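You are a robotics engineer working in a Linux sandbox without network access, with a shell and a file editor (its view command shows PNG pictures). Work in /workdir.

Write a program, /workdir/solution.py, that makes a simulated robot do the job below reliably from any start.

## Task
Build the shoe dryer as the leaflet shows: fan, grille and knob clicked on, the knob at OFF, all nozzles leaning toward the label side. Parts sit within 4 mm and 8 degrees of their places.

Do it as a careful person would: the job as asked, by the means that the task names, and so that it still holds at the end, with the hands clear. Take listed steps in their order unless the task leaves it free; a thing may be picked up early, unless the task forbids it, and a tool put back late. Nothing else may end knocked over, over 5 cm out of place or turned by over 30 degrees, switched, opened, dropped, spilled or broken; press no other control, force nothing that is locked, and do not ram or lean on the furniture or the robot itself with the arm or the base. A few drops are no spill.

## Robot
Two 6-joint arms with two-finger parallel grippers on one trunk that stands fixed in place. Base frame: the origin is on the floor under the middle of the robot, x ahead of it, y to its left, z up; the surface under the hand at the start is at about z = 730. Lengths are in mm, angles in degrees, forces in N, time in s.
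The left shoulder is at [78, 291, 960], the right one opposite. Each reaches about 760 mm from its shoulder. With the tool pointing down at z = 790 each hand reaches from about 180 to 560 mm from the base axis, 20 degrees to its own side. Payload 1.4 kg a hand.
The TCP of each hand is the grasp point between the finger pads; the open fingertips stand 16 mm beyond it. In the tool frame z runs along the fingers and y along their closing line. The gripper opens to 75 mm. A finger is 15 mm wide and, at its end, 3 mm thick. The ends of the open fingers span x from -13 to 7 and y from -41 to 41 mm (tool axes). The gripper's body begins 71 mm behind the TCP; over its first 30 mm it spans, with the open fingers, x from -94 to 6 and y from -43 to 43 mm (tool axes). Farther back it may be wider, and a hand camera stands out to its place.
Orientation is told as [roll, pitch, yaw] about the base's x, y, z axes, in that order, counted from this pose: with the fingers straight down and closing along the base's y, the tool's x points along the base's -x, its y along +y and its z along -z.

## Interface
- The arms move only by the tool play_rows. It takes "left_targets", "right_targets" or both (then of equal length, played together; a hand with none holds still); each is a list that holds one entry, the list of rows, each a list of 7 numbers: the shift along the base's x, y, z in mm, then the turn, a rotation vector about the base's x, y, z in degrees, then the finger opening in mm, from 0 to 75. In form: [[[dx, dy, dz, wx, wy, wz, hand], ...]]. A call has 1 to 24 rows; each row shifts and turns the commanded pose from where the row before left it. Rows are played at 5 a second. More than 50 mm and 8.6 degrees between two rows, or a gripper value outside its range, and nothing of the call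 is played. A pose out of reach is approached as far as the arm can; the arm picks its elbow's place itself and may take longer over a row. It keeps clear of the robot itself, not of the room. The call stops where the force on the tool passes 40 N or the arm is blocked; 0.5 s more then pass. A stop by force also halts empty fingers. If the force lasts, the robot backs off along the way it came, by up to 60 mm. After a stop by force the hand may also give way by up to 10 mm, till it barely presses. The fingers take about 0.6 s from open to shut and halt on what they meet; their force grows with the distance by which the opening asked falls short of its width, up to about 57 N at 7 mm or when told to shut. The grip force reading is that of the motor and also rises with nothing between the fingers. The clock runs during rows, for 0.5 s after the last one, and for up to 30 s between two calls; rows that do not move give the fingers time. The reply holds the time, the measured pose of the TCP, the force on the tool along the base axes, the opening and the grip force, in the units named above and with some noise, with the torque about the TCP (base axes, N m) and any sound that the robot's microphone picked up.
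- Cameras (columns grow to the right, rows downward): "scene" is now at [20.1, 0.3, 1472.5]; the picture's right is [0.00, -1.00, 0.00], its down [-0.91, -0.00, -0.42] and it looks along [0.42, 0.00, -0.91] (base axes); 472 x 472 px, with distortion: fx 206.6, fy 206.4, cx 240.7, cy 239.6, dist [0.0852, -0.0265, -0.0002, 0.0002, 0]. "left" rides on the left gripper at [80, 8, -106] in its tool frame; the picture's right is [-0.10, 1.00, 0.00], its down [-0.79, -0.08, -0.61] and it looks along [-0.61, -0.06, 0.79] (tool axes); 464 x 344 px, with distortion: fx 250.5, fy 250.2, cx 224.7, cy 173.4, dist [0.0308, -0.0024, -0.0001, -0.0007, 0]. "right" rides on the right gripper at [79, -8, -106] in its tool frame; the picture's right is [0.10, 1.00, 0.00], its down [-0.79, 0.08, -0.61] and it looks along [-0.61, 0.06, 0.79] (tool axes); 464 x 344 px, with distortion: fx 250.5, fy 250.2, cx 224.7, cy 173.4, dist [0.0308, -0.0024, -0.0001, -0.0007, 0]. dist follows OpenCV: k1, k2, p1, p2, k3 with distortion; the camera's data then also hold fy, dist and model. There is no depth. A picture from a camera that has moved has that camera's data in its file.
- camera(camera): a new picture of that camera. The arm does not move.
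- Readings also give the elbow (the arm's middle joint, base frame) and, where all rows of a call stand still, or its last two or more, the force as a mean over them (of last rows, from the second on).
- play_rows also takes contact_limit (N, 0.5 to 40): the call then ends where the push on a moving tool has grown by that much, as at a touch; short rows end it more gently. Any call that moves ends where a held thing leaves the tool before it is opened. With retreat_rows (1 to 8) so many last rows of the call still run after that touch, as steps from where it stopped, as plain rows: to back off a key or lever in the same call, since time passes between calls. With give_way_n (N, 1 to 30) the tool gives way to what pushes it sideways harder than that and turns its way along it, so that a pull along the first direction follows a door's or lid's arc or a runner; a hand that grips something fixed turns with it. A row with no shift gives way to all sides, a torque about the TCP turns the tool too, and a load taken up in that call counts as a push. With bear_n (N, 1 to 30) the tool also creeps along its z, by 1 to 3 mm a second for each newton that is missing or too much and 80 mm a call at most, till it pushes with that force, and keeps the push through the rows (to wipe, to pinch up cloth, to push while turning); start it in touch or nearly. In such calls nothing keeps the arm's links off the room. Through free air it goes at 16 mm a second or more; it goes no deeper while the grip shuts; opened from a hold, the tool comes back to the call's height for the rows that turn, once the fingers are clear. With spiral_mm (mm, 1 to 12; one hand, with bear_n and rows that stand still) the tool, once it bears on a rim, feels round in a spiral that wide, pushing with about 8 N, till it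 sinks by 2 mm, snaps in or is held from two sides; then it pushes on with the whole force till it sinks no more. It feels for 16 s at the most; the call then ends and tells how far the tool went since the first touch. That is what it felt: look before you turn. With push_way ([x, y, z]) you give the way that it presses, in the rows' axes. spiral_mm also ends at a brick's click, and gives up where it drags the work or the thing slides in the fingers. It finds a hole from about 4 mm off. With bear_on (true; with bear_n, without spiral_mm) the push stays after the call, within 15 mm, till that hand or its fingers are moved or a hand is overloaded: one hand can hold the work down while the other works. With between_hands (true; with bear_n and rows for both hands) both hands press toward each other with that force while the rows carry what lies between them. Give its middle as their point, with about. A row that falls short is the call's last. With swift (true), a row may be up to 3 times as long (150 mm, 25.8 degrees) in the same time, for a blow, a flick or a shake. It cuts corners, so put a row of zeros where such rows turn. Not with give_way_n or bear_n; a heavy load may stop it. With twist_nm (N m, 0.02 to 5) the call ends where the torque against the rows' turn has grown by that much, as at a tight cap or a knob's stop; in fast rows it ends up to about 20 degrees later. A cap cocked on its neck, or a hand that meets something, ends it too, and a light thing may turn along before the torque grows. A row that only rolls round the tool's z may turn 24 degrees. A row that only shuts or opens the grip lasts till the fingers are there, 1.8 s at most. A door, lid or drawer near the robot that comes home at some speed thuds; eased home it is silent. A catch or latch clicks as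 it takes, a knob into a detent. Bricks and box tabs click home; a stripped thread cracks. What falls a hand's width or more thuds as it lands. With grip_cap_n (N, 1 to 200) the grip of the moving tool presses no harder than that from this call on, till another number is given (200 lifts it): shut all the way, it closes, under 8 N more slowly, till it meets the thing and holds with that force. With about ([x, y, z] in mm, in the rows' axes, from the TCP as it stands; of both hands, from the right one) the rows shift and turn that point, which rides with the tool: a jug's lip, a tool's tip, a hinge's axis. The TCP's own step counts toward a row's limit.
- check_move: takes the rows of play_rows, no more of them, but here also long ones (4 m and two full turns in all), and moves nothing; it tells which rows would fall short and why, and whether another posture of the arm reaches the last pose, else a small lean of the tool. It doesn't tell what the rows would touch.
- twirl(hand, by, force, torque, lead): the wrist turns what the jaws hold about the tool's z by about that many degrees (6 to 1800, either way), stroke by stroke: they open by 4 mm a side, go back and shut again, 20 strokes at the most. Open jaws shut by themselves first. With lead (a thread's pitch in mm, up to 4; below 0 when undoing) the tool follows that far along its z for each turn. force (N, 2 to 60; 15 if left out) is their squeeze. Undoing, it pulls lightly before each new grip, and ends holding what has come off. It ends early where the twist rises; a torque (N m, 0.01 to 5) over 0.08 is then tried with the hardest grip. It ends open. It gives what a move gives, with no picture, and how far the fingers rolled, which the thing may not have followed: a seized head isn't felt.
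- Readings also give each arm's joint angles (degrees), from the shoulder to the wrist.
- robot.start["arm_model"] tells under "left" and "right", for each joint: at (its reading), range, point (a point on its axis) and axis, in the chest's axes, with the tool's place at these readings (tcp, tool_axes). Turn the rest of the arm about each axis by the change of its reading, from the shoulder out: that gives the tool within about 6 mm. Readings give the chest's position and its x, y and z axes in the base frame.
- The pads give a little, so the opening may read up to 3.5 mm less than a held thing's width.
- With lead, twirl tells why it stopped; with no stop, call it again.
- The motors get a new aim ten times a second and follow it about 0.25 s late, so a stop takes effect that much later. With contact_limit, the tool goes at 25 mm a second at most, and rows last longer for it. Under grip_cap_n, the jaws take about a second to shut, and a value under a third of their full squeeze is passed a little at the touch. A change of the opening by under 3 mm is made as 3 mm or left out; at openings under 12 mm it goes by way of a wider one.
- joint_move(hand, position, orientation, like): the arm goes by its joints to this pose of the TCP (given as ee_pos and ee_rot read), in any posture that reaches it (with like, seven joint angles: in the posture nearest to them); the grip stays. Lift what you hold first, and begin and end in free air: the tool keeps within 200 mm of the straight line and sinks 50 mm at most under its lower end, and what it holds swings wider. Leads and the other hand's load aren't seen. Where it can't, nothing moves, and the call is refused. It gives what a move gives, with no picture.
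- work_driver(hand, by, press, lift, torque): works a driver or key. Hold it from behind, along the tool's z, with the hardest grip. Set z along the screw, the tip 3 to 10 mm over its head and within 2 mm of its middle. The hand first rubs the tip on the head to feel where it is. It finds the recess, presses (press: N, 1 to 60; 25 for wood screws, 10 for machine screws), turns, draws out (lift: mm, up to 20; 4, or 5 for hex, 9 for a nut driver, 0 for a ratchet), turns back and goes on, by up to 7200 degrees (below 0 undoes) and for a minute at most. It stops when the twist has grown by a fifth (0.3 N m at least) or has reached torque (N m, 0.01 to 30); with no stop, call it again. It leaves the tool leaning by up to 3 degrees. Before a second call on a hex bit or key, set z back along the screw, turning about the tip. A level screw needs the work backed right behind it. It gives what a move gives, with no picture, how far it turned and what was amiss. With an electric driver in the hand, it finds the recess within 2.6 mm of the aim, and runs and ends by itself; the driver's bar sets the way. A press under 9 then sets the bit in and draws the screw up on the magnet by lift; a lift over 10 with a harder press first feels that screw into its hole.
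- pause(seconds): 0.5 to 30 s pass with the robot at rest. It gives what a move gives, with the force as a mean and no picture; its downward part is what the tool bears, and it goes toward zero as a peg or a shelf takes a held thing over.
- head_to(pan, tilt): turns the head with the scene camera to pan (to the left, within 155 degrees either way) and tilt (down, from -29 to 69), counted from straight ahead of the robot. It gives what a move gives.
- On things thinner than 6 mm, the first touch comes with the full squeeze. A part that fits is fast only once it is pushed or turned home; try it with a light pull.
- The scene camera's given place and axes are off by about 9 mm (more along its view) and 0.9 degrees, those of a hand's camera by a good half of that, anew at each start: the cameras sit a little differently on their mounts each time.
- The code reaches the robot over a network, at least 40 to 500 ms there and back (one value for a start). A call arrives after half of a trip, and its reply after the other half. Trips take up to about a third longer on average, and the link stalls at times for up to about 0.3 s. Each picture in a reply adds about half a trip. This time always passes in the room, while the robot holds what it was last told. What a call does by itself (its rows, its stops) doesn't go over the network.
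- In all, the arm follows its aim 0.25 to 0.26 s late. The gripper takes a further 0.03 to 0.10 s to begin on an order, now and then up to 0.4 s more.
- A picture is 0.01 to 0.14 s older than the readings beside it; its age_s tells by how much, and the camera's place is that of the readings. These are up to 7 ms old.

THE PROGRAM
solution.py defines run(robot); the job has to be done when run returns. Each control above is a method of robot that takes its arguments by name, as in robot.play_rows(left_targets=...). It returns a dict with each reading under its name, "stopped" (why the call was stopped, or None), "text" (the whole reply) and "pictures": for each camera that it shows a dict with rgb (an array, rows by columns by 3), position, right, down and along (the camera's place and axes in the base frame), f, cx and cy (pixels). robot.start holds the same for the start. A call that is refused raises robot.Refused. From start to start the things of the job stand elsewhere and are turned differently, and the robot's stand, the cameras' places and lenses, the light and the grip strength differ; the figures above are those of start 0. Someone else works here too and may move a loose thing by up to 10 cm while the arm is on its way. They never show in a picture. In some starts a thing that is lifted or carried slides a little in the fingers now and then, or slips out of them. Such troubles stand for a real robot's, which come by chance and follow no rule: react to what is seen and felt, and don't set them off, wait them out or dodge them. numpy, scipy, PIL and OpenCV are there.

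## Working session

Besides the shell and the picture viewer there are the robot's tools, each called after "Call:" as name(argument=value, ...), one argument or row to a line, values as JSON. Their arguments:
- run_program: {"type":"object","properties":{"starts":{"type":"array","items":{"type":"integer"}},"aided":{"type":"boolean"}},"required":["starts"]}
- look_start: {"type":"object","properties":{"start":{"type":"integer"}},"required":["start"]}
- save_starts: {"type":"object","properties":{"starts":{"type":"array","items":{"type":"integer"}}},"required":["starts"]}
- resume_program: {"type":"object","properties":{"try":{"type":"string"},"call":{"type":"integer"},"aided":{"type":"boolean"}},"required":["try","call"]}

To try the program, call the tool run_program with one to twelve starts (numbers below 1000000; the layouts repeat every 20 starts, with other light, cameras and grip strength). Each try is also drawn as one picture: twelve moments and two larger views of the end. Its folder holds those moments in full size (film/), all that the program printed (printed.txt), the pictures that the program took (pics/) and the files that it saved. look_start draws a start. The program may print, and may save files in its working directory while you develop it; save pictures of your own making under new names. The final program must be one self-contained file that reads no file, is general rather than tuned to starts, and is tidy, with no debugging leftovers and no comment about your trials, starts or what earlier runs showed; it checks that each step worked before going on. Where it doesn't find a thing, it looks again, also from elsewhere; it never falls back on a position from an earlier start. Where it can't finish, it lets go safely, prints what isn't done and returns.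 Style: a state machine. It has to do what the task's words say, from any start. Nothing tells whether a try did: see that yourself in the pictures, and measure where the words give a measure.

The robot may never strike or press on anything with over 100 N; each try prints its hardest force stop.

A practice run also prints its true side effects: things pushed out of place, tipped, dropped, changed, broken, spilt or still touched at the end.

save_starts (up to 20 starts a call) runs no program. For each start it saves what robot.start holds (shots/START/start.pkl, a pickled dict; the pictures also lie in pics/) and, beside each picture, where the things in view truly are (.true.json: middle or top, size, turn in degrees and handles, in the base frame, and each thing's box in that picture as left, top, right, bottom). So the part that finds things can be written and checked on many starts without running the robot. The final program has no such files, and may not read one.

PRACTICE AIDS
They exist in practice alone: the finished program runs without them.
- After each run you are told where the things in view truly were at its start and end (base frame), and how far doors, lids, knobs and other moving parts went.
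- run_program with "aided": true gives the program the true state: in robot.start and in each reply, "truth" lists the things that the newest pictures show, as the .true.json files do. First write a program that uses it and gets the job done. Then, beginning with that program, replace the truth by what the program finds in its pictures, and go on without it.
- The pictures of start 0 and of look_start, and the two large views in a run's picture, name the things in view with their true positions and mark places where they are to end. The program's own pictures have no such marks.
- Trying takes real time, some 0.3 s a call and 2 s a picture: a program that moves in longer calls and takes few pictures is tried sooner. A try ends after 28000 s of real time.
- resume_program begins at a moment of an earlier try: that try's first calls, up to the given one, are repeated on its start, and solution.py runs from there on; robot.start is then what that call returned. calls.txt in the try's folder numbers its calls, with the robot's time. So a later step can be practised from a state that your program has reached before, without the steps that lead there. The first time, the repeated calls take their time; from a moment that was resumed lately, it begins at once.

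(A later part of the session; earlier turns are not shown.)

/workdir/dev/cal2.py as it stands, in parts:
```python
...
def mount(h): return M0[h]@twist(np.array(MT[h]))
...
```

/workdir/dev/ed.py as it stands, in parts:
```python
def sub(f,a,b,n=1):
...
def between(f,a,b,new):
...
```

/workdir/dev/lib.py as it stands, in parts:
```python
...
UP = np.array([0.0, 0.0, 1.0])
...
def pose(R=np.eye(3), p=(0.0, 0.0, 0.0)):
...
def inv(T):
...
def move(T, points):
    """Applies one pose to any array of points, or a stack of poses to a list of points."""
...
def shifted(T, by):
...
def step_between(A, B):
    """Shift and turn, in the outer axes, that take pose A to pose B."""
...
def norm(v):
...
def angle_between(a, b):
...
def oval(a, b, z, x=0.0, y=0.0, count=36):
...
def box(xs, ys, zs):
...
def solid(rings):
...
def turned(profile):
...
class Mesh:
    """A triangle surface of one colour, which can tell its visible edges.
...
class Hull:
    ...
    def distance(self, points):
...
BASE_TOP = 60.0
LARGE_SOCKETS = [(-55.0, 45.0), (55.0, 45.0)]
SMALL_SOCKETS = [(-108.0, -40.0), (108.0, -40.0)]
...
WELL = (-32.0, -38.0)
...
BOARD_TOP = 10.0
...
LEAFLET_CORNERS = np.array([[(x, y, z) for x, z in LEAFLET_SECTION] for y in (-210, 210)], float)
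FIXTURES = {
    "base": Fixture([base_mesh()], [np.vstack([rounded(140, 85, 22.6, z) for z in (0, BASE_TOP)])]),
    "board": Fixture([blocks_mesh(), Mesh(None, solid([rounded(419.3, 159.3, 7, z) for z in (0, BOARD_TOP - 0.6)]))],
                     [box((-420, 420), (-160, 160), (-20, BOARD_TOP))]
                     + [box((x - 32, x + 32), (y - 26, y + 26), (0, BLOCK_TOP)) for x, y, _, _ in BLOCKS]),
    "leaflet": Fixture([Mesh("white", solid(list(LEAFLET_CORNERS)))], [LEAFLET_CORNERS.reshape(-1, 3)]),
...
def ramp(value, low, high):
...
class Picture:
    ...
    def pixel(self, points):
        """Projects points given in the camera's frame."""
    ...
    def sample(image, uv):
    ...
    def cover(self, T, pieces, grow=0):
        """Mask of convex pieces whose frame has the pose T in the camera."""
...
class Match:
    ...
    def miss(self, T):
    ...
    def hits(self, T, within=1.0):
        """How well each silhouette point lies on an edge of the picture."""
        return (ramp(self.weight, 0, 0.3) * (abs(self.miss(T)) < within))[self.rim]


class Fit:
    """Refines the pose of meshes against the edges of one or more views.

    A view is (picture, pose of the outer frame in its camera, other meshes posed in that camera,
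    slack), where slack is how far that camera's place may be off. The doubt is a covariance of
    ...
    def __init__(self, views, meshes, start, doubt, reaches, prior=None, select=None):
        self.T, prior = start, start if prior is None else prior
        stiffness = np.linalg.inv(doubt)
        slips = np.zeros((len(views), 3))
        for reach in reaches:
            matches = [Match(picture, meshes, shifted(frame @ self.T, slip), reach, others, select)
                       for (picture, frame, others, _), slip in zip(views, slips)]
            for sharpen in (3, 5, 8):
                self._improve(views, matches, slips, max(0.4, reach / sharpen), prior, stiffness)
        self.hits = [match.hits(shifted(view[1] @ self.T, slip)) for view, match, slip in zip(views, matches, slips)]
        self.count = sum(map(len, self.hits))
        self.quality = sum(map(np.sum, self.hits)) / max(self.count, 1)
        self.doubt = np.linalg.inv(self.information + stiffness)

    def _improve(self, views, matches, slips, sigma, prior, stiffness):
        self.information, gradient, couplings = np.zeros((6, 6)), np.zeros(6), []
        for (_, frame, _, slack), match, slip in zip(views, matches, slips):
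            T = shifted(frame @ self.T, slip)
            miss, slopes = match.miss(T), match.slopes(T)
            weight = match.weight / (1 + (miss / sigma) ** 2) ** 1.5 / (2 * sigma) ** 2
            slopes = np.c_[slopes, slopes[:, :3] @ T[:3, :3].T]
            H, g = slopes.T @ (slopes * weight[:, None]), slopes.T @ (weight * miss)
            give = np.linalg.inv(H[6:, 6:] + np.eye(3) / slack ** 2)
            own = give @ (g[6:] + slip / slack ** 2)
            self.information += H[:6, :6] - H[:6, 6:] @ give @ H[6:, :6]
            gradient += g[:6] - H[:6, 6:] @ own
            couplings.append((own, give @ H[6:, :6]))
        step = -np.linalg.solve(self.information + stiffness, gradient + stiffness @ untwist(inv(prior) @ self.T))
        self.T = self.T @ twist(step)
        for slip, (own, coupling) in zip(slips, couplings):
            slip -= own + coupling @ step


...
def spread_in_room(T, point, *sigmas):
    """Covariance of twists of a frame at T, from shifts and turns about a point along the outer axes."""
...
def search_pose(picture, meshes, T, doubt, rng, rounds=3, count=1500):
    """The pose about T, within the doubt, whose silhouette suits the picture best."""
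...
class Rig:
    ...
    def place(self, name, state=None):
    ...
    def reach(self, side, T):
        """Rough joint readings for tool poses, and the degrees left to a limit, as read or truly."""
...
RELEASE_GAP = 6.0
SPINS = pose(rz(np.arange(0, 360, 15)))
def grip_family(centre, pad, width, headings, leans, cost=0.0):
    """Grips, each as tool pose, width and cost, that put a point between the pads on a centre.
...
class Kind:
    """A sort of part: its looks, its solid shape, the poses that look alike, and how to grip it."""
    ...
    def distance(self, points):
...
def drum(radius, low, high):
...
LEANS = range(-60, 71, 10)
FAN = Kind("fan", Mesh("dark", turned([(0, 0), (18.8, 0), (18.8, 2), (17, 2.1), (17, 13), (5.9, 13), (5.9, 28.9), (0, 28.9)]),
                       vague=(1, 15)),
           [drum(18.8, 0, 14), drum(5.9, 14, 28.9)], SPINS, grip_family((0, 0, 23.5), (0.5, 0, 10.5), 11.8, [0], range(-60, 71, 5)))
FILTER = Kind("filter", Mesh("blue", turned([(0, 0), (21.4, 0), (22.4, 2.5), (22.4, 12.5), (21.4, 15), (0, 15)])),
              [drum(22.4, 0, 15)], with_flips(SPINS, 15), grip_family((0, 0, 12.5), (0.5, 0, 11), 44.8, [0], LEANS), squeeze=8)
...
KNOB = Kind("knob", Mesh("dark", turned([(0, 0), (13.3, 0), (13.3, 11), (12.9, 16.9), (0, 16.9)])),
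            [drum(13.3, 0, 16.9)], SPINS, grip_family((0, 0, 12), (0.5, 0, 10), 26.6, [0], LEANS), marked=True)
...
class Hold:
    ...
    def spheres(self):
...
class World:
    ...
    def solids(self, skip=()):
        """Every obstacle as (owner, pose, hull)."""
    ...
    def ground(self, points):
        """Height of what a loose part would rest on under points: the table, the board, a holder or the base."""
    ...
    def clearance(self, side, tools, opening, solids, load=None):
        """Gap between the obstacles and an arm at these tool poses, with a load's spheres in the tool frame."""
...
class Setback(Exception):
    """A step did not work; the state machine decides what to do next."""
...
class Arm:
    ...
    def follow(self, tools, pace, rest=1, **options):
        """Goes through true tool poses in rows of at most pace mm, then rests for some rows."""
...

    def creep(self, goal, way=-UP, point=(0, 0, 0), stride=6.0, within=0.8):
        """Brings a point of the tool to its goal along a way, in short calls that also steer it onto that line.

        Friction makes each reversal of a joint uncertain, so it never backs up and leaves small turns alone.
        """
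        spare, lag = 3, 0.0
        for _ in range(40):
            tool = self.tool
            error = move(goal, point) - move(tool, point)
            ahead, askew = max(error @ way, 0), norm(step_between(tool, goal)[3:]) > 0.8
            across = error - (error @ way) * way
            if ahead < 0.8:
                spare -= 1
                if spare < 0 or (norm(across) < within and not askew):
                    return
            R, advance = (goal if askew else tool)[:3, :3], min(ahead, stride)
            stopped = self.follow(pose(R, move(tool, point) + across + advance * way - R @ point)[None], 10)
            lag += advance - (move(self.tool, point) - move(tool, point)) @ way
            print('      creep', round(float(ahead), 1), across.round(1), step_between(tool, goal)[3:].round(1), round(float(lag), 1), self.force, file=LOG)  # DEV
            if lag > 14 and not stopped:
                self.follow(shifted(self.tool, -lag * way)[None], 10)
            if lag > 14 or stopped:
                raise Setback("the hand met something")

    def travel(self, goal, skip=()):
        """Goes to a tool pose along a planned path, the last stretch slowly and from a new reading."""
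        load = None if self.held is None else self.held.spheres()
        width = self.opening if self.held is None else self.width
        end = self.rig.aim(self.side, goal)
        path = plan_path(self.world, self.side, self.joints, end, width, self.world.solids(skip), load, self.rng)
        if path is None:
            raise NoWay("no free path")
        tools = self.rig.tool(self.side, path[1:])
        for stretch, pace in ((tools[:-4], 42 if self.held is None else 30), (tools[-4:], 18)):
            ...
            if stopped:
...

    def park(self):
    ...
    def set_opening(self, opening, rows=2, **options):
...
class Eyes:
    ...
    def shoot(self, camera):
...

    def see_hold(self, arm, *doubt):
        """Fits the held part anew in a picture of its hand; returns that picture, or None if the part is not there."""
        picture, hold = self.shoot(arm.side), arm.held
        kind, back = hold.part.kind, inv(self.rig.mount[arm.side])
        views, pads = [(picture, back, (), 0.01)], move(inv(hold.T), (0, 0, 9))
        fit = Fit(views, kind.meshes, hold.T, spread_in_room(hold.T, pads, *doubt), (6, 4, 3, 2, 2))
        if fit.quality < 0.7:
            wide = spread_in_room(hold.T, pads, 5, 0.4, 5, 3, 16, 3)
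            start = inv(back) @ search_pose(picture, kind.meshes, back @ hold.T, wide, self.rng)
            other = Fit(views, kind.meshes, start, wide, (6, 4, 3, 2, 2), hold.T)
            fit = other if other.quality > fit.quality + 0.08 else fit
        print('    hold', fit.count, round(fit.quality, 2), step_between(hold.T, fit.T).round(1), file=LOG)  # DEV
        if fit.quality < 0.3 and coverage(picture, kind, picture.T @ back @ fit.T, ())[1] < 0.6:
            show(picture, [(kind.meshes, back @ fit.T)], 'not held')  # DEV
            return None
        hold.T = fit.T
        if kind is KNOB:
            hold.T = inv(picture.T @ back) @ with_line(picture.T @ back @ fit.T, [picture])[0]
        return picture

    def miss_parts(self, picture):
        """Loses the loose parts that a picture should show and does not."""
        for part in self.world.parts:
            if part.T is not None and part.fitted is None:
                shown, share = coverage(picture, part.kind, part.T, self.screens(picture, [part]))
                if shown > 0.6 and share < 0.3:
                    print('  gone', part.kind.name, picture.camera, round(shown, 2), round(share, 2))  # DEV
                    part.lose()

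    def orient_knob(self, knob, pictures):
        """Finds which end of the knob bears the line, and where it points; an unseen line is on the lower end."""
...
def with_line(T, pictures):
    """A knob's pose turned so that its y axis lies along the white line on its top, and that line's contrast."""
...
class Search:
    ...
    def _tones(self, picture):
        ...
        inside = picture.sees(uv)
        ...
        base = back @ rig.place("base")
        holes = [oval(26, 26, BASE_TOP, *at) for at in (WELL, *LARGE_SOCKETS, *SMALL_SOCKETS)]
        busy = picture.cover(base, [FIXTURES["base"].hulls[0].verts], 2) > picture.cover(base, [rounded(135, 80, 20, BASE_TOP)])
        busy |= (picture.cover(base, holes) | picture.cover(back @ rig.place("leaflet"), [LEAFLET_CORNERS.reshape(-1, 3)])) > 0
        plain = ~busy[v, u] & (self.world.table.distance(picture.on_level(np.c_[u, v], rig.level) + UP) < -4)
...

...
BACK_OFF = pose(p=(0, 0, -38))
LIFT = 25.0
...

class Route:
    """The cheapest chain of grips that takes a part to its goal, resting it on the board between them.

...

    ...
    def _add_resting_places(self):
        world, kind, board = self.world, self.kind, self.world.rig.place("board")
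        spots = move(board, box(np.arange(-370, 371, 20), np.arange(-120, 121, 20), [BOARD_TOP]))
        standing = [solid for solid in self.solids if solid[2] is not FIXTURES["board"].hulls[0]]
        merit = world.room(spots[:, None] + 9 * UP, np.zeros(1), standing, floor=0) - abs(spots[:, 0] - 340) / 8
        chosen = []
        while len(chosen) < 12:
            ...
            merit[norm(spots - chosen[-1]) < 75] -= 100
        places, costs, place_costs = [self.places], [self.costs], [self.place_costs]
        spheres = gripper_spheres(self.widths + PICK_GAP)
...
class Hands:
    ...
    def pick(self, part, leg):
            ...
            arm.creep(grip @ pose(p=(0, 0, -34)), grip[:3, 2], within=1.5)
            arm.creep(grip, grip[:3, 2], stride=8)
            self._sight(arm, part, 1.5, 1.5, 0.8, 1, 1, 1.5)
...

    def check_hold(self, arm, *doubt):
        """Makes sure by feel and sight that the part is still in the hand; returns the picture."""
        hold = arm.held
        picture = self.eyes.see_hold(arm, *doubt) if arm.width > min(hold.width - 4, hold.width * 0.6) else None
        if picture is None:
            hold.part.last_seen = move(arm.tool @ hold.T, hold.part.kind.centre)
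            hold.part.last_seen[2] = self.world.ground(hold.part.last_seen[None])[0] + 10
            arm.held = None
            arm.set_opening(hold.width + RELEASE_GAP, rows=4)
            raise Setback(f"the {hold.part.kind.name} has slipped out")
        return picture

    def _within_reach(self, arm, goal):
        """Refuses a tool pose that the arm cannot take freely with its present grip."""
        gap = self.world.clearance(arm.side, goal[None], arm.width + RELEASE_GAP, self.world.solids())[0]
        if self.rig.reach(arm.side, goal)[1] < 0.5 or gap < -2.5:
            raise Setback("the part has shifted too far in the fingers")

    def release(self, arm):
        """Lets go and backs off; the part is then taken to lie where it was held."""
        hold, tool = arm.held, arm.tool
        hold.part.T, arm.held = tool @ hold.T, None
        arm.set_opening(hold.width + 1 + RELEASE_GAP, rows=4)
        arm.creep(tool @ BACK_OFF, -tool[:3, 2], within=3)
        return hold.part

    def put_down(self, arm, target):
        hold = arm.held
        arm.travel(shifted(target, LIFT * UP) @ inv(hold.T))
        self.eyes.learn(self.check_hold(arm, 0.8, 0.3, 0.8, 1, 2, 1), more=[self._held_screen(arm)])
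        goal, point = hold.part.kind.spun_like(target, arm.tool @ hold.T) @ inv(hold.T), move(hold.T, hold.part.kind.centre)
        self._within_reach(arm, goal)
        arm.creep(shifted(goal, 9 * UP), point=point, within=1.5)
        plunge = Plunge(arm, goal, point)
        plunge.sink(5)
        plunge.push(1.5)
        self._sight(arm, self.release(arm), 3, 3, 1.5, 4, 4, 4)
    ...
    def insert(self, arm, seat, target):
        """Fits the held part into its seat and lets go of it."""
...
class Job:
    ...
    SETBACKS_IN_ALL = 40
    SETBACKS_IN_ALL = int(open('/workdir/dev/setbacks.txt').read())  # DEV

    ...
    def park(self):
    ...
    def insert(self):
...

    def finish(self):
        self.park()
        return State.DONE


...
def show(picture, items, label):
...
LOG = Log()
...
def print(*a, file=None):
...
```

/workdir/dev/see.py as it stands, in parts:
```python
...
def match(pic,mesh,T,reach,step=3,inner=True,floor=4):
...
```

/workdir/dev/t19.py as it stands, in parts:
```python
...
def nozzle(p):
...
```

View /workdir/v/a.png

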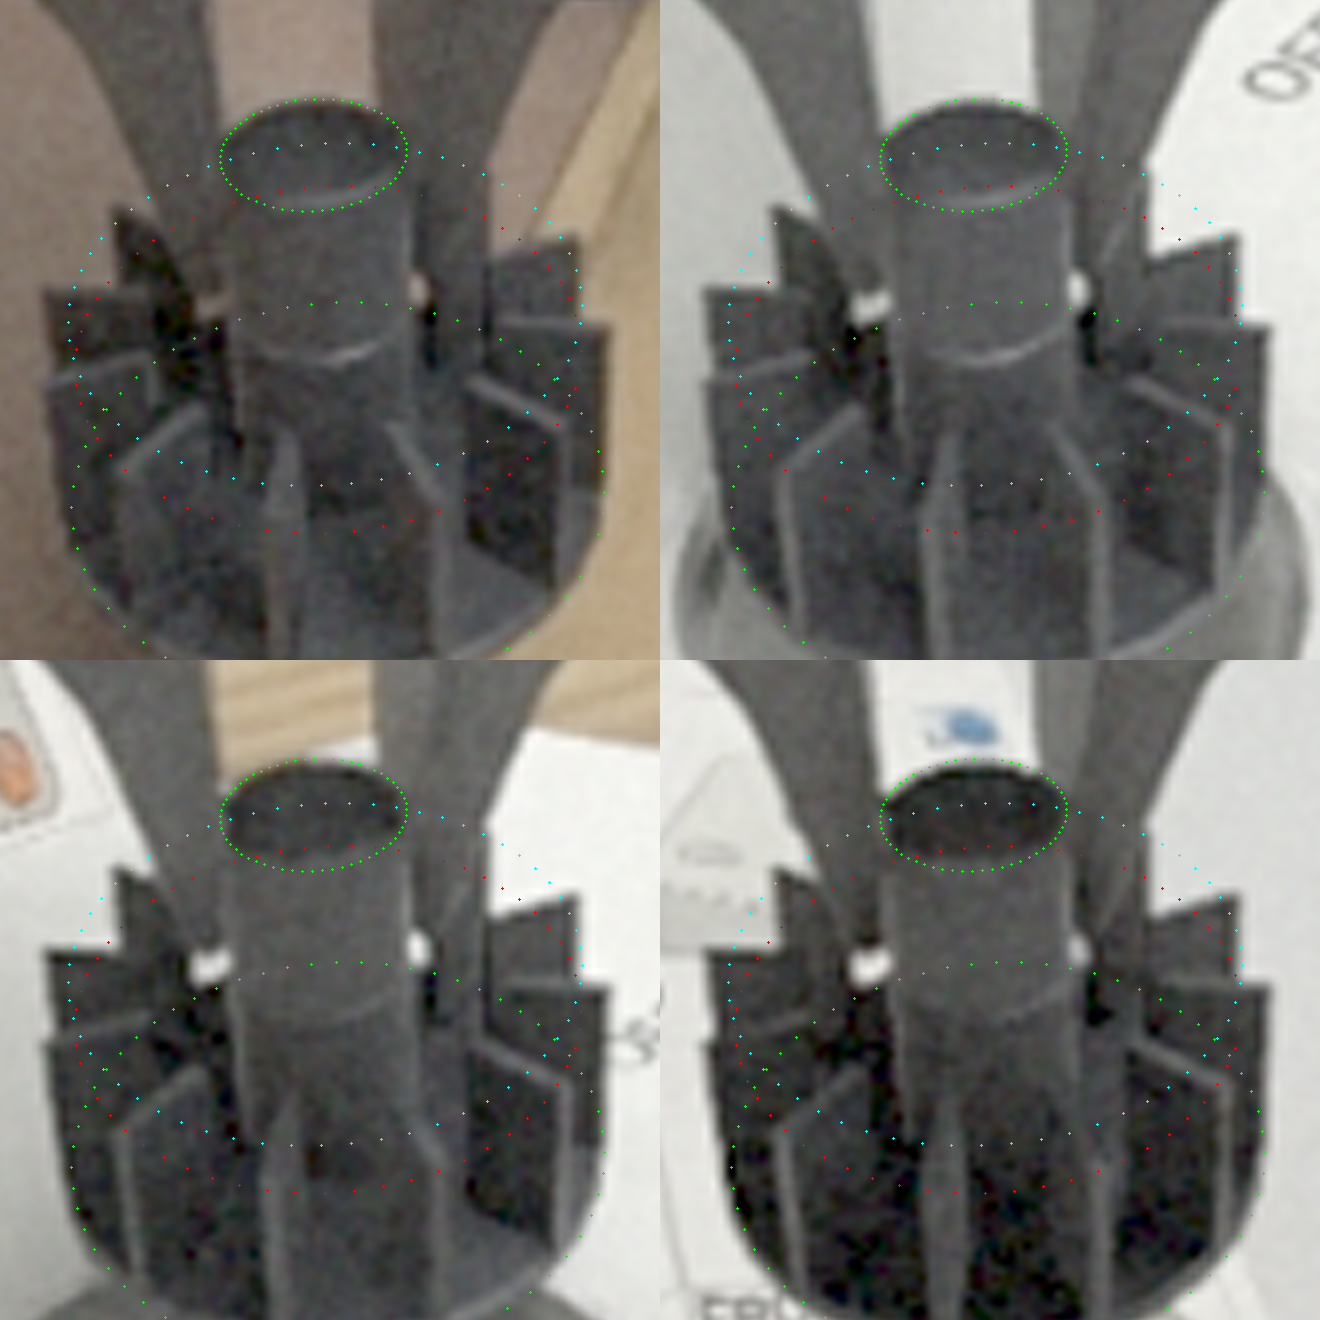

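```bash
cd /workdir; cat > /tmp/e.py <<'E'
import sys; sys.path.insert(0,'/workdir/dev')
from ed import *
between('f_parts.py','FAN = Kind(','FILTER = Kind','''FAN = Kind("fan", Mesh("dark", turned([(0, 0), (18.8, 0), (18.8, 2), (18, 2.1), (18, 15), (5.9, 15), (5.9, 28.9), (0, 28.9)]),
                       vague=(1, 17)),
           [drum(18.8, 0, 15.5), drum(5.9, 15.5, 28.9)], SPINS,
           grip_family((0, 0, 25), (0.5, 0, 10.5), 11.8, [0], range(-60, 71, 5)))
''')
between('h_arm.py','    def creep(','    def travel(','''    def creep(self, goal, way=-UP, point=(0, 0, 0), stride=6.0, within=0.8, touch=0.0):
        """Brings a point of the tool to its goal along a way, in short calls that also steer it onto that line.

        Friction makes each reversal of a joint uncertain, so it never backs up and leaves small turns alone.
        A touch ends it; that is a setback unless it comes within the given distance of the goal.
        """
        spare, wound, bearing = 3, 0.0, -np.inf
        for _ in range(40):
            tool = self.tool
            error = move(goal, point) - move(tool, point)
            ahead, askew = max(error @ way, 0), norm(step_between(tool, goal)[3:]) > 0.8
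            across = error - (error @ way) * way
            if ahead < 0.8:
                spare -= 1
                if spare < 0 or (norm(across) < within and not askew):
                    return
            R, advance = (goal if askew else tool)[:3, :3], min(ahead, stride)
            stopped = self.follow(pose(R, move(tool, point) + across + advance * way - R @ point)[None], 10)
            gained = (move(self.tool, point) - move(tool, point)) @ way
            wound += advance - gained
            if gained > 0.75 * advance > 1:
                wound, bearing = 0.0, self.force @ way
            print('      creep', round(float(ahead), 1), across.round(1), step_between(tool, goal)[3:].round(1), round(float(wound), 1), self.force, file=LOG)  # DEV
            if stopped or wound > 14 or (wound > 2.5 and bearing - self.force @ way > 3.5):
                if not stopped:
                    self.follow(shifted(self.tool, -wound * way)[None], 10)
                if stopped or ahead - gained > touch:
                    raise Setback("the hand met something")
                return

''')
sub('k_hands.py','arm.creep(grip, grip[:3, 2], stride=8)','arm.creep(grip, grip[:3, 2], stride=8, touch=4)')
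sub('c_fixtures.py','FIXTURES = ','HOLES = [oval(26, 26, BASE_TOP + 2, *at) for at in (WELL, *LARGE_SOCKETS, *SMALL_SOCKETS)]\nFIXTURES = ')
sub('i_find.py','''        holes = [oval(26, 26, BASE_TOP, *at) for at in (WELL, *LARGE_SOCKETS, *SMALL_SOCKETS)]
''','')
sub('i_find.py','picture.cover(base, holes)','picture.cover(base, HOLES)')
sub('d_vision.py','''        return (ramp(self.weight, 0, 0.3) * (abs(self.miss(T)) < within))[self.rim]
''','''        return (ramp(self.weight, 0, 0.3) * (abs(self.miss(T)) < within))[self.rim]

    def gaps(self, T, colour):
        """How much the meshes' colour is missing just inside each silhouette point."""
        inside = self.picture.pixel(move(T, self.points)) - 2.5 * self.across
        return 1 - self.picture.sample(self.picture.tones[colour], inside[None])[0][self.rim] if len(inside) else np.zeros(0)
''')
sub('d_vision.py','''        self.hits = [match.hits(shifted(view[1] @ self.T, slip)) for view, match, slip in zip(views, matches, slips)]
        self.count = sum(map(len, self.hits))
        self.quality = sum(map(np.sum, self.hits)) / max(self.count, 1)
''','''        self.matches = [(match, shifted(view[1] @ self.T, slip)) for view, match, slip in zip(views, matches, slips)]
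        hits = np.concatenate([match.hits(T) for match, T in self.matches])
        self.count, self.quality = len(hits), hits.sum() / max(len(hits), 1)
''')
sub('d_vision.py','''    def _improve(self''','''    def merit(self, colour):
        """Silhouette points that lie on an edge, less twice those that lack the colour."""
        return self.count * self.quality - 2 * sum(match.gaps(T, colour).sum() for match, T in self.matches)

    def _improve(self''')
between('i_eyes.py','    def see_hold(','    def miss_parts(','''    def see_hold(self, arm, *doubt):
        """Fits the held part anew in a picture of its hand; returns that picture, or None if nothing fits.

        The base's dark holes are masked, and a pose far from the last one must be clearly the better one.
        """
        picture, hold = self.shoot(arm.side), arm.held
        kind, back, masked = hold.part.kind, inv(self.rig.mount[arm.side]), copy.copy(picture)
        own = picture.cover(back @ hold.T, [hull.verts for hull in kind.hulls], grow=4)
        masked.blind = picture.blind | (picture.cover(inv(picture.T) @ self.rig.place("base"), HOLES, grow=2) > own)
        views, pads = [(masked, back, (), 0.01)], move(inv(hold.T), (0, 0, 9))
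        fit = Fit(views, kind.meshes, hold.T, spread_in_room(hold.T, pads, *doubt), (6, 4, 3, 2, 2))
        log = [round(float(fit.merit(kind.colour)) / max(fit.count, 1), 2)]  # DEV
        for slide, turn, enough in ((4, 10, 0.8), (9, 40, 0.45)):
            if fit.merit(kind.colour) < enough * fit.count:
                wide = spread_in_room(hold.T, pads, slide, 0.4, slide, 3, turn, 3)
                for start in (hold.T, inv(back) @ search_pose(masked, kind.meshes, back @ hold.T, wide, self.rng)):
                    other = Fit(views, kind.meshes, start, wide, (6, 4, 3, 2, 2), hold.T)
                    log.append(round(float(other.merit(kind.colour)) / max(fit.count, 1), 2))  # DEV
                    if other.merit(kind.colour) > fit.merit(kind.colour) + 0.17 * max(fit.count, other.count):
                        fit = other
        print('    hold', fit.count, round(fit.quality, 2), log, step_between(hold.T, fit.T).round(1), file=LOG)  # DEV
        if fit.merit(kind.colour) <= 0:
            show(picture, [(kind.meshes, back @ fit.T)], 'not held')  # DEV
            return None
        hold.T = fit.T
        if kind is KNOB:
            hold.T = inv(picture.T @ back) @ with_line(picture.T @ back @ fit.T, [picture])[0]
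        return picture

''')
between('k_hands.py','    def check_hold(','    def _within_reach(','''    def check_hold(self, arm, *doubt):
        """Makes sure by feel and sight that the part is still in the hand; returns the picture."""
        hold = arm.held
        if arm.width < 0.5 * hold.width:
            self._lose(arm)
            raise Setback(f"the {hold.part.kind.name} has slipped out")
        picture = self.eyes.see_hold(arm, *doubt)
        if picture is None:
            self.abandon(arm)
            raise Setback(f"the {hold.part.kind.name} cannot be made out in the fingers")
        return picture

    def _lose(self, arm):
        hold, arm.held = arm.held, None
        hold.part.last_seen = move(arm.tool @ hold.T, hold.part.kind.centre)
        hold.part.last_seen[2] = self.world.ground(hold.part.last_seen[None])[0] + 10
        arm.set_opening(hold.width + 1 + RELEASE_GAP, rows=4)

    def abandon(self, arm):
        """Lowers a part that is badly held onto a free spot of the board till it touches, and lets go."""
        hold, world = arm.held, self.world
        centre, tilted = move(hold.T, hold.part.kind.centre), pose(arm.tool[:3, :3])
        spots = free_spots(world, world.solids(), 20) + (hold.part.kind.radius + LIFT) * UP
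        tools = (pose(p=spots)[:, None] @ SPINS @ tilted @ pose(p=-centre)).reshape(-1, 4, 4)
        room = np.minimum(*(self.rig.reach(arm.side, shifted(tools, -drop * UP))[1] for drop in (0, hold.part.kind.radius + LIFT)))
        tools = tools[room > 3]
        gaps = world.clearance(arm.side, shifted(tools, -LIFT * UP), arm.width, world.solids(["board"]), hold.spheres())
        for tool in tools[np.argsort(-gaps)][:8]:
            with contextlib.suppress(NoWay):
                arm.travel(tool)
                break
        arm.creep(shifted(arm.tool, -220 * UP), touch=220, within=3)
        self._lose(arm)
        arm.creep(shifted(arm.tool @ BACK_OFF, LIFT * UP), UP, within=3)

''')
between('j_plan.py','''        spots = move(board, box(''','''        places, costs, place_costs = [self.places]''','''        standing = [solid for solid in self.solids if solid[2] is not FIXTURES["board"].hulls[0]]
        chosen = free_spots(world, self.solids, 12)
''')
sub('j_plan.py','''class Route:''','''def free_spots(world, solids, count):
    """Places on the board, well apart, that have the most room and lie at a handy distance."""
    spots = move(world.rig.place("board"), box(np.arange(-370, 371, 20), np.arange(-120, 121, 20), [BOARD_TOP]))
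    standing = [solid for solid in solids if solid[2] is not FIXTURES["board"].hulls[0]]
    merit, chosen = world.room(spots[:, None] + 9 * UP, np.zeros(1), standing, floor=0) - abs(spots[:, 0] - 340) / 8, []
    while len(chosen) < count:
        chosen.append(spots[merit.argmax()])
        merit[norm(spots - chosen[-1]) < 75] -= 100
    return np.array(chosen)


class Route:''')
sub('l_job.py','''    def finish(self):
        self.park()''','''    def finish(self):
        if self.busy_arm:
            self.hands.abandon(self.busy_arm)
        self.park()''')
E
python3 /tmp/e.py; grep -n "\.hits" src/*.py; python3 build.py dev; cd dev; python3 -c "
from lib import *
print(len(FAN.grips),[round(angle_between(-g[:3,2],UP)) for g in FAN.grips], len(FAN.rests))"; cat ../src/c_fixtures.py | tail -75
```

```text
src/d_vision.py:179:        hits = np.concatenate([match.hits(T) for match, T in self.matches])
13 [30, 25, 20, 15, 10, 5, 0, 5, 10, 15, 20, 25, 70] 4

def gripper_spheres(opening):
    shifts = np.multiply.outer(np.minimum(opening, FULL_OPENING), GRIPPER_SHIFTS)
    return GRIPPER_BEADS + np.multiply.outer(shifts, [0, 1, 0, 0])


def arm_beads(side, q):
    """Spheres that cover the arm from the shoulder to the wrist's motors."""
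    _, (shoulder, elbow, pitch, swing), outward = arm_chain(side, q)
    links = [(shoulder, elbow, 48, 6), (elbow, pitch, 56, 6), (pitch, pitch + 60 * outward, 42, 2),
             (swing + 45 * outward, swing + 80 * outward, 42, 2)]
    centres = np.concatenate([np.linspace(a, b, count, axis=-2) for a, b, _, count in links], -2)
    return centres, np.concatenate([np.full(count, radius) for _, _, radius, count in links])


TRUNK = Hull(box((-90, 162), (-437, 437), (788, 862)))
SHOULDERS = [Hull(np.vstack([oval(62, 62, z, *arm_root(side)[:2], count=12) for z in (860, 990)])) for side in SIDE]
# The robot keeps these corners of the fully opened gripper off its trunk, whatever the opening.
GUARDED = np.vstack([box((10, -95), (-64, 64), (-70, -52)), box((7, -7), (-41, 41), [16])])

# The base's frame lies in the middle of its underside; its label side is -y.
BASE_TOP = 60.0
LARGE_SOCKETS = [(-55.0, 45.0), (55.0, 45.0)]
SMALL_SOCKETS = [(-108.0, -40.0), (108.0, -40.0)]
SOCKET_DEPTH = 16.0
WELL = (-32.0, -38.0)
WELL_RIM = BASE_TOP + 4.8
KNOB_SHAFT = (44.0, -42.0)


def base_mesh():
    top = rounded(137.2, 82.2, 19.7, BASE_TOP)
    wall = [rounded(140, 85, 22.6, z) for z in (8.5, BASE_TOP - 3.2)]
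    floor = BASE_TOP - 20
    holes = [[oval(a - inset, b - inset, z, x, y) for inset, z in ((0, BASE_TOP), (0, floor), (2, floor), (2, floor - 0.1))]
             for a, b, places in ((22.2, 17.2, LARGE_SOCKETS), (17.2, 13.7, SMALL_SOCKETS)) for x, y in places]
    holes.append([oval(r, r, z, *WELL) for r, z in ((25.5, BASE_TOP), (25.5, WELL_RIM), (23, WELL_RIM), (23, 20))])
    shaft = [oval(3, 3, z, *KNOB_SHAFT, count=12) for z in (BASE_TOP, BASE_TOP + 10)]
    foot = solid([rounded(140, 85, 22.6, z) for z in (8.4, 8.5)])
    return Mesh("white", loft(wall + [top]), *map(loft, holes), solid(shaft), foot, plate(top, [h[0] for h in holes]))


# The board's frame lies in the middle of its underside, on the table.
BOARD_SIZE = np.array([420.0, 160.0])
BOARD_TOP = 10.0
BLOCK_TOP = 28.0
BLOCKS = [(side * x, -35.0, a, b) for side in (-1, 1) for x, a, b in ((230.0, 13.8, 10.3), (340.0, 18.9, 13.9))]


def blocks_mesh():
    patches = []
    for x, y, a, b in BLOCKS:
        wall = [rounded(31.8, 25.8, 3, z, x, y, 3) for z in (BOARD_TOP, BLOCK_TOP)]
        hole = [oval(a * k, b * k, z, x, y, 20) for k, z in ((1, BLOCK_TOP), (1, BOARD_TOP + 1), (0, BOARD_TOP + 1))]
        patches += [solid([wall[0], wall[0] + [0, 0, 0.01]]), loft(wall), loft(hole), plate(wall[1], hole[:1])]
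    return Mesh("wood", *patches)


class Fixture:
    """A thing that stays where it is: its meshes for fitting and its solids for keeping clear."""

    def __init__(self, meshes, pieces):
        self.meshes, self.hulls = meshes, [Hull(piece) for piece in pieces]


LEAFLET_SECTION = np.array([(0.0, 0.0), (134.0, 265.0), (193.0, 0.0)])
LEAFLET_CORNERS = np.array([[(x, y, z) for x, z in LEAFLET_SECTION] for y in (-210, 210)], float)
HOLES = [oval(26, 26, BASE_TOP + 2, *at) for at in (WELL, *LARGE_SOCKETS, *SMALL_SOCKETS)]
FIXTURES = {
    "base": Fixture([base_mesh()], [np.vstack([rounded(140, 85, 22.6, z) for z in (0, BASE_TOP)])]),
    "board": Fixture([blocks_mesh(), Mesh(None, solid([rounded(419.3, 159.3, 7, z) for z in (0, BOARD_TOP - 0.6)]))],
                     [box((-420, 420), (-160, 160), (-20, BOARD_TOP))]
                     + [box((x - 32, x + 32), (y - 26, y + 26), (0, BLOCK_TOP)) for x, y, _, _ in BLOCKS]),
    "leaflet": Fixture([Mesh("white", solid(list(LEAFLET_CORNERS)))], [LEAFLET_CORNERS.reshape(-1, 3)]),
}
```

Call:
resume_program(
  try="031_start11",
  call=141,
)

```text
start 11: the program ran to its end; ended at 2373 s after 1244 calls; force stops 0; side effects: none; picture: runs/034_start11/film.png
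truly, at the start (base frame, mm): white dryer base middle [485.0, -80.0, 775.0], turned -90.0 degrees; blue air filter middle [290.0, -41.0, 747.0], turned 175.0 degrees; short air tube middle [511.0, 158.0, 777.0], turned 15.0 degrees; small orange nozzle middle [444.0, 215.0, 771.0], turned -12.0 degrees; short air tube middle [606.0, -441.0, 767.0], turned 87.0 degrees; small orange nozzle middle [465.0, -299.0, 751.0], turned 66.0 degrees; long air tube middle [588.0, 167.0, 805.0], turned -92.0 degrees; large orange nozzle middle [409.0, 340.0, 770.0], turned 29.0 degrees; long air tube middle [487.0, -489.0, 805.0], turned -13.0 degrees; large orange nozzle middle [482.0, -375.0, 754.0], turned 98.0 degrees; black fan rotor middle [273.0, 87.0, 754.0], turned -137.0 degrees; grey fan grille middle [330.0, -132.0, 749.0], turned -90.0 degrees; black timer knob middle [330.0, -207.0, 748.0], turned -140.0 degrees; brown work board middle [430.0, -80.0, 744.0], turned -90.0 degrees
truly, at the end (base frame, mm): white dryer base middle [485.0, -80.0, 775.0], turned -90.0 degrees; blue air filter middle [447.0, -49.0, 807.0], turned -166.0 degrees; short air tube middle [445.0, 29.0, 821.0], turned -90.0 degrees; small orange nozzle middle [339.0, -41.0, 751.0], turned 16.0 degrees; short air tube middle [445.0, -188.0, 821.0], turned 87.0 degrees; small orange nozzle middle [435.0, 28.0, 876.0], turned -90.0 degrees; long air tube middle [529.0, -25.0, 849.0], turned -91.0 degrees; large orange nozzle middle [409.0, 340.0, 770.0], turned 29.0 degrees; long air tube middle [531.0, -135.0, 849.0], turned -89.0 degrees; large orange nozzle middle [482.0, -375.0, 754.0], turned 98.0 degrees; grey fan grille middle [447.0, -48.0, 810.0], turned 164.0 degrees; black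 timer knob middle [443.0, -124.0, 809.0], turned -98.0 degrees
 -0.5 -1.5] 11.0
   seated long tube [-0.6  0.1  0.1] [-0.2 -0.4  0. ]
CHOOSE: no free path
   short tube 0.3 [('left', [517.0, 159.0, 741.0], 10), ('left', [450.0, 30.0, 785.0], 10)]
   try (0, 0) False [-0.7  0.5 16. ] 5.0
   try (2, 0) False [-0.1 -0.5 15.6] 5.0
   try (-2, 0) False [-0.8  0.  15.5] 5.0
   try (0, 2) False [ 1.4 -0.1 15.1] 5.0
   try (0, -2) False [-0.5 -0.7 15.9] 5.0
   try (3.6, 0) False [-0.4 -0.7 15.2] 5.0
   try (-3.6, 0) False [-0.5  0.1 15.6] 5.0
INSERT: the short tube does not go in
   try (0, 0) False [-1.4  0.2 15.3] 5.0
   try (2, 0) False [-1.1  1.9 15.3] 5.0
   try (-2, 0) False [ 1.4 -1.4 15.3] 5.0
   try (0, 2) False [-0.1 -2.  15.7] 5.0
   try (0, -2) False [-1.8  0.1 15.6] 5.0
   try (3.6, 0) False [-0.5 -0.6 15.1] 5.0
   try (-3.6, 0) False [-0.4  0.4 15.5] 5.0
INSERT: the short tube does not go in
   try (0, 0) False [-1.1  0.6 15.9] 5.0
   try (2, 0) False [ 0.  -0.8 15.5] 5.0
   try (-2, 0) True [-0.   0.5 -1.3] 11.0
   seated short tube [-1.  -0.2  1. ] [-0.  -0.2  0.5]
   short tube 0.5 [('right', [608.0, -441.0, 731.0], 30), ('right', [450.0, -186.0, 785.0], 30)]
   try (0, 0) True [-2.2 -1.2 -2.3] 11.0
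   seated short tube [-0.   0.4 -0.7] [-0.1 -0.3  0.1]
   small nozzle 1.0 [('left', [452.0, 227.0, 741.0], 10), ('left', [451.0, 30.0, 846.0], 10)]
PUT_DOWN: the small nozzle is not where it was
   small nozzle 8.7 [('left', [336.0, -9.0, 748.0], 46), ('left', [340.0, 76.0, 741.0], 20), ('right', [340.0, 76.0, 741.0], 20), ('right', [451.0, 30.0, 846.0], 20)]
PUT_DOWN: the small nozzle is not where it was
   small nozzle 9.6 [('right', [438.0, -285.0, 748.0], 16), ('right', [335.0, -193.0, 741.0], 50), ('right', [335.0, -193.0, 741.0], 0), ('right', [449.0, -187.0, 846.0], 0)]
PUT_DOWN: the small nozzle is not where it was
   small nozzle 8.7 [('left', [335.0, -189.0, 749.0], 46), ('left', [321.0, 216.0, 741.0], 20), ('right', [321.0, 216.0, 741.0], 30), ('right', [449.0, -187.0, 846.0], 30)]
   small nozzle 0.7 [('right', [323.0, 217.0, 740.0], 28), ('right', [451.0, 29.0, 846.0], 30)]
   try (0, 0) True [-1.2  0.5 -2.5] 11.0
   seated small nozzle [ 0.4  1.3 -1. ] [-0.2  0.1  0.2]
   small nozzle 7.9 [('right', [341.0, 80.0, 748.0], 46), ('right', [336.0, -2.0, 741.0], 20), ('right', [336.0, -2.0, 741.0], 0), ('right', [449.0, -186.0, 846.0], 0)]
PUT_DOWN: the small nozzle is not where it was
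Not done: a small nozzle is not fitted.
Not done: a large nozzle is not fitted.
Not done: a large nozzle is not fitted.
```

```bash
cd /workdir
grep -v "creep\|order" runs/034_start11/log.txt | cut -c1-170 | head -150
```

```text
141 CHOOSE 319.5
   fan 1.2 [('right', [279.0, 90.0, 741.0], 25), ('right', [452.0, -47.0, 770.0], 25)]
142 PICK 319.5
    refit fan True 33 0.73 [ 0.5  0.  -0.6  0.3 -0.5 -0.2]
    shot 000 fan
    refit fan True 46 0.66 [ 2.4 -0.4  0.   0.1 -0.  -0. ]
    shot 001 fan
    width 10.7 11.8 [-1.3 -3.1 -1.2 -0.8  0.3  0.2]
    hold 25 0.54 [0.54, 0.59, 0.75] [-0.5  0.3  0.3 -0.6 -0.5  0.2]
168 CARRY 360.5
168 INSERT 360.5
    hold 28 0.84 [0.84] [-0.4  0.   0.2 -0.1 -0.5  0. ]
    base [(True, 'base', 234, 0.88, 4.92, 2.62)]
    shot 002 hover
    hold 27 0.27 [0.27, 0.25, 0.22, 0.21, 0.11] [ 0.1 -0.   0.2  0.  -0.1 -0. ]
    base [(True, 'base', 240, 0.86, 1.79, 1.52)]
    shot 003 hover
   try (0, 0) True [-0.6 -1.  -5.2] 17.0
205 CHECK 422.5
    refit fan True 15 0.49 [-0.2  0.3  0.1 -0.7 -0.4  0. ]
    shot 004 fan
   seated fan [-0.6  1.6 -2.4] [ 0.4 -0.3 -0. ]
206 CHOOSE 422.5
   filter 1.4 [('right', [295.0, -38.0, 741.0], 0), ('right', [452.0, -47.0, 801.0], 0)]
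209 PICK 429.2
    refit filter True 69 0.9 [-0.4 -0.7  1.3  0.6 -0.2 -0.2]
    shot 005 filter
    refit filter True 78 0.88 [ 0.8 -0.6 -0.3 -0.2 -0.   0.2]
    shot 006 filter
    width 42.5 44.8 [-1.1 -1.3  0.4 -0.2  0.2 -0.1]
    hold 58 0.98 [0.98] [ 0.4 -0.1  0.2  0.3 -0.3 -0.1]
228 CARRY 460.0
228 INSERT 460.0
    hold 57 0.95 [0.93] [-0.   0.   0.2 -0.1  0.5 -0. ]
    base [(True, 'base', 203, 0.84, 2.75, 2.4)]
    shot 007 hover
    hold 57 0.91 [0.9] [ 0.1 -0.1 -0.   0.1  0.2 -0.1]
    base [(True, 'base', 189, 0.89, 1.19, 1.33)]
    shot 008 hover
   try (0, 0) False [1.  1.7 4. ] 5.0
    hold 58 0.9 [0.9] [ 0.   0.1 -0.1 -0.1 -0.8 -0. ]
    base [(True, 'base', 190, 0.88, 2.02, 1.73)]
    shot 009 hover
   try (2, 0) False [-0.2  0.3  3.4] 5.0
    hold 57 0.89 [0.88] [-0.3 -0.  -0.2 -0.1 -1.9 -0. ]
    base [(True, 'base', 197, 0.89, 0.45, 1.87)]
    shot 010 hover
   try (-2, 0) True [ 0.6  1.1 -0.6] 5.0
283 CHECK 544.9
    refit filter True 64 0.7 [-0.7  0.4  0.9  0.1 -0.1  0.1]
    shot 011 filter
   seated filter [ 1.3 -0.2  1. ] [ 0.1 -0.1  0. ]
284 CHOOSE 544.9
   grille 1.3 [('right', [334.0, -130.0, 741.0], 0), ('right', [452.0, -46.0, 801.0], 0)]
287 PICK 551.6
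    refit grille True 84 0.83 [ 0.1  0.5  0.1  0.3 -0.2 -0.3]
    shot 012 grille
    refit grille True 103 0.76 [ 0.3 -1.2  0.1  0.1 -0.1  0. ]
    shot 013 grille
    width 56.6 57 [ 0.1 -0.1 -0.1  0.4 -0.3 -0.3]
    hold 75 0.97 [0.97] [ 0.   0.1  0.6  0.3 -0.3 -0. ]
305 CARRY 580.6
305 INSERT 580.6
    hold 77 0.9 [0.9] [-0.3  0.1  0.3 -0.2 -0.7 -0. ]
    base [(True, 'base', 271, 0.88, 3.34, 2.21)]
    shot 014 hover
    hold 76 0.89 [0.89] [ 0.1 -0.   0.   0.1 -0.1  0. ]
    base [(True, 'base', 252, 0.89, 1.72, 1.15)]
    shot 015 hover
   try (0, 1.8) True [ 2.5 -2.1 -3.7] 17.0
341 CHECK 641.5
    refit grille True 88 1.0 [ 0.2 -1.2  0.1 -0.2 -1.1 -0. ]
    shot 016 grille
   seated grille [ 0.   0.1 -0.6] [ 1.7 -0.5  0. ]
342 CHOOSE 641.5
   knob 0.7 [('right', [334.0, -205.0, 741.0], 0), ('right', [448.0, -123.0, 801.0], 0)]
345 PICK 647.7
    refit knob True 44 0.97 [ 0.1 -0.  -0.5 -0.1 -1.1 -0. ]
    shot 017 knob
    line 2.16 4.0
    refit knob True 51 0.69 [ 0.4 -0.6  0.   0.1 -0.7  0. ]
    shot 018 knob
    line 2.11 0.5
    width 25.9 26.6 [-0.7 -0.1  0.8  0.3 -0.2  0.1]
    hold 28 0.96 [0.96] [-0.   0.   0.7 -0.   0.1  0.1]
    line 1.91 2.1
365 CARRY 677.1
365 INSERT 677.1
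    hold 29 1.0 [1.0] [-0.3  0.   0.2 -0.  -0.3  0. ]
    line 1.38 -1.6
    base [(True, 'base', 219, 0.94, 2.4, 2.26)]
    shot 019 hover
    hold 30 0.99 [0.99] [-0.1 -0.   0.3 -0.   0.1  0. ]
    line 1.37 1.4
    base [(True, 'base', 192, 0.94, 0.95, 1.2)]
    shot 020 hover
   try (0, 0) False [-1.4 -0.3  8.1] 5.0
    hold 30 0.98 [0.98] [-0.1 -0.   0.3 -0.   0.1  0. ]
    line 1.35 0.1
    base [(True, 'base', 204, 0.93, 2.28, 1.8)]
    shot 021 hover
   try (2, 0) False [2.1 0.3 7.6] 5.0
    hold 31 0.98 [0.98] [-0.1 -0.   0.2 -0.1 -0.   0. ]
    line 1.41 0.5
    base [(True, 'base', 197, 0.91, 0.82, 1.96)]
    shot 022 hover
   try (-2, 0) False [0.2 0.6 7.7] 5.0
    hold 29 0.98 [0.98] [-0.1 -0.   0.2 -0.  -0.   0. ]
    line 1.35 0.0
    base [(True, 'base', 205, 0.89, 0.81, 2.17)]
    shot 023 hover
   try (0, 2) False [0.1 1.2 7.4] 5.0
    hold 30 0.97 [0.97] [-0.1  0.   0.1 -0.  -0.1  0. ]
    line 1.39 -0.3
    base [(True, 'base', 205, 0.89, 1.86, 2.02)]
    shot 024 hover
   try (0, -2) False [-0.2  0.7  6.9] 5.0
    hold 29 0.99 [0.99] [-0.   0.   0.1 -0.   0.1  0. ]
    line 1.39 -0.5
    base [(True, 'base', 195, 0.92, 0.47, 1.95)]
    shot 025 hover
   try (3.6, 0) False [-0.5  0.8  7.1] 5.0
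    hold 30 0.97 [0.97] [ 0.   0.   0.  -0.   0.2  0. ]
    line 1.36 -0.1
    base [(True, 'base', 196, 0.91, 0.38, 1.9)]
    shot 026 hover
   try (-3.6, 0) False [0.1 0.6 7.2] 5.0
INSERT: the knob does not go in
482 RECOVER 855.5
    hold 29 1.0 [1.0] [-0.2  0.   0.2  0.  -0.2  0.1]
    line 1.37 -0.5
483 CARRY 855.5
483 INSERT 855.5
    hold 28 1.0 [1.0] [-0.   0.   0.   0.   0.1  0. ]
    line 1.33 -0.4
    base [(True, 'base', 217, 0.96, 0.88, 1.85)]
    shot 027 hover
    hold 28 1.0 [1.0] [ 0. -0.  0.  0. -0.  0.]
    line 1.32 0.5
    base [(True, 'base', 198, 0.94, 0.64, 1.4)]
    shot 028 hover
   try (0, 0) True [ 0.2  2.4 -6.1] 21.0
515 CHECK 905.2
    refit knob True 25 0.91 [-0.5  0.3  0.8 -0.1 -0.2  0. ]
    shot 029 knob
    line 1.63 -3.1
   seated knob [-1.   0.6 -3.1] [ 0.2 -0.1 -2.5]
516 CHOOSE 905.2
   long tube 3.0 [('left', [594.0, 167.0, 741.0], 40), ('left', [536.0, -24.0, 785.0], 40)]
519 PICK 911.3
```

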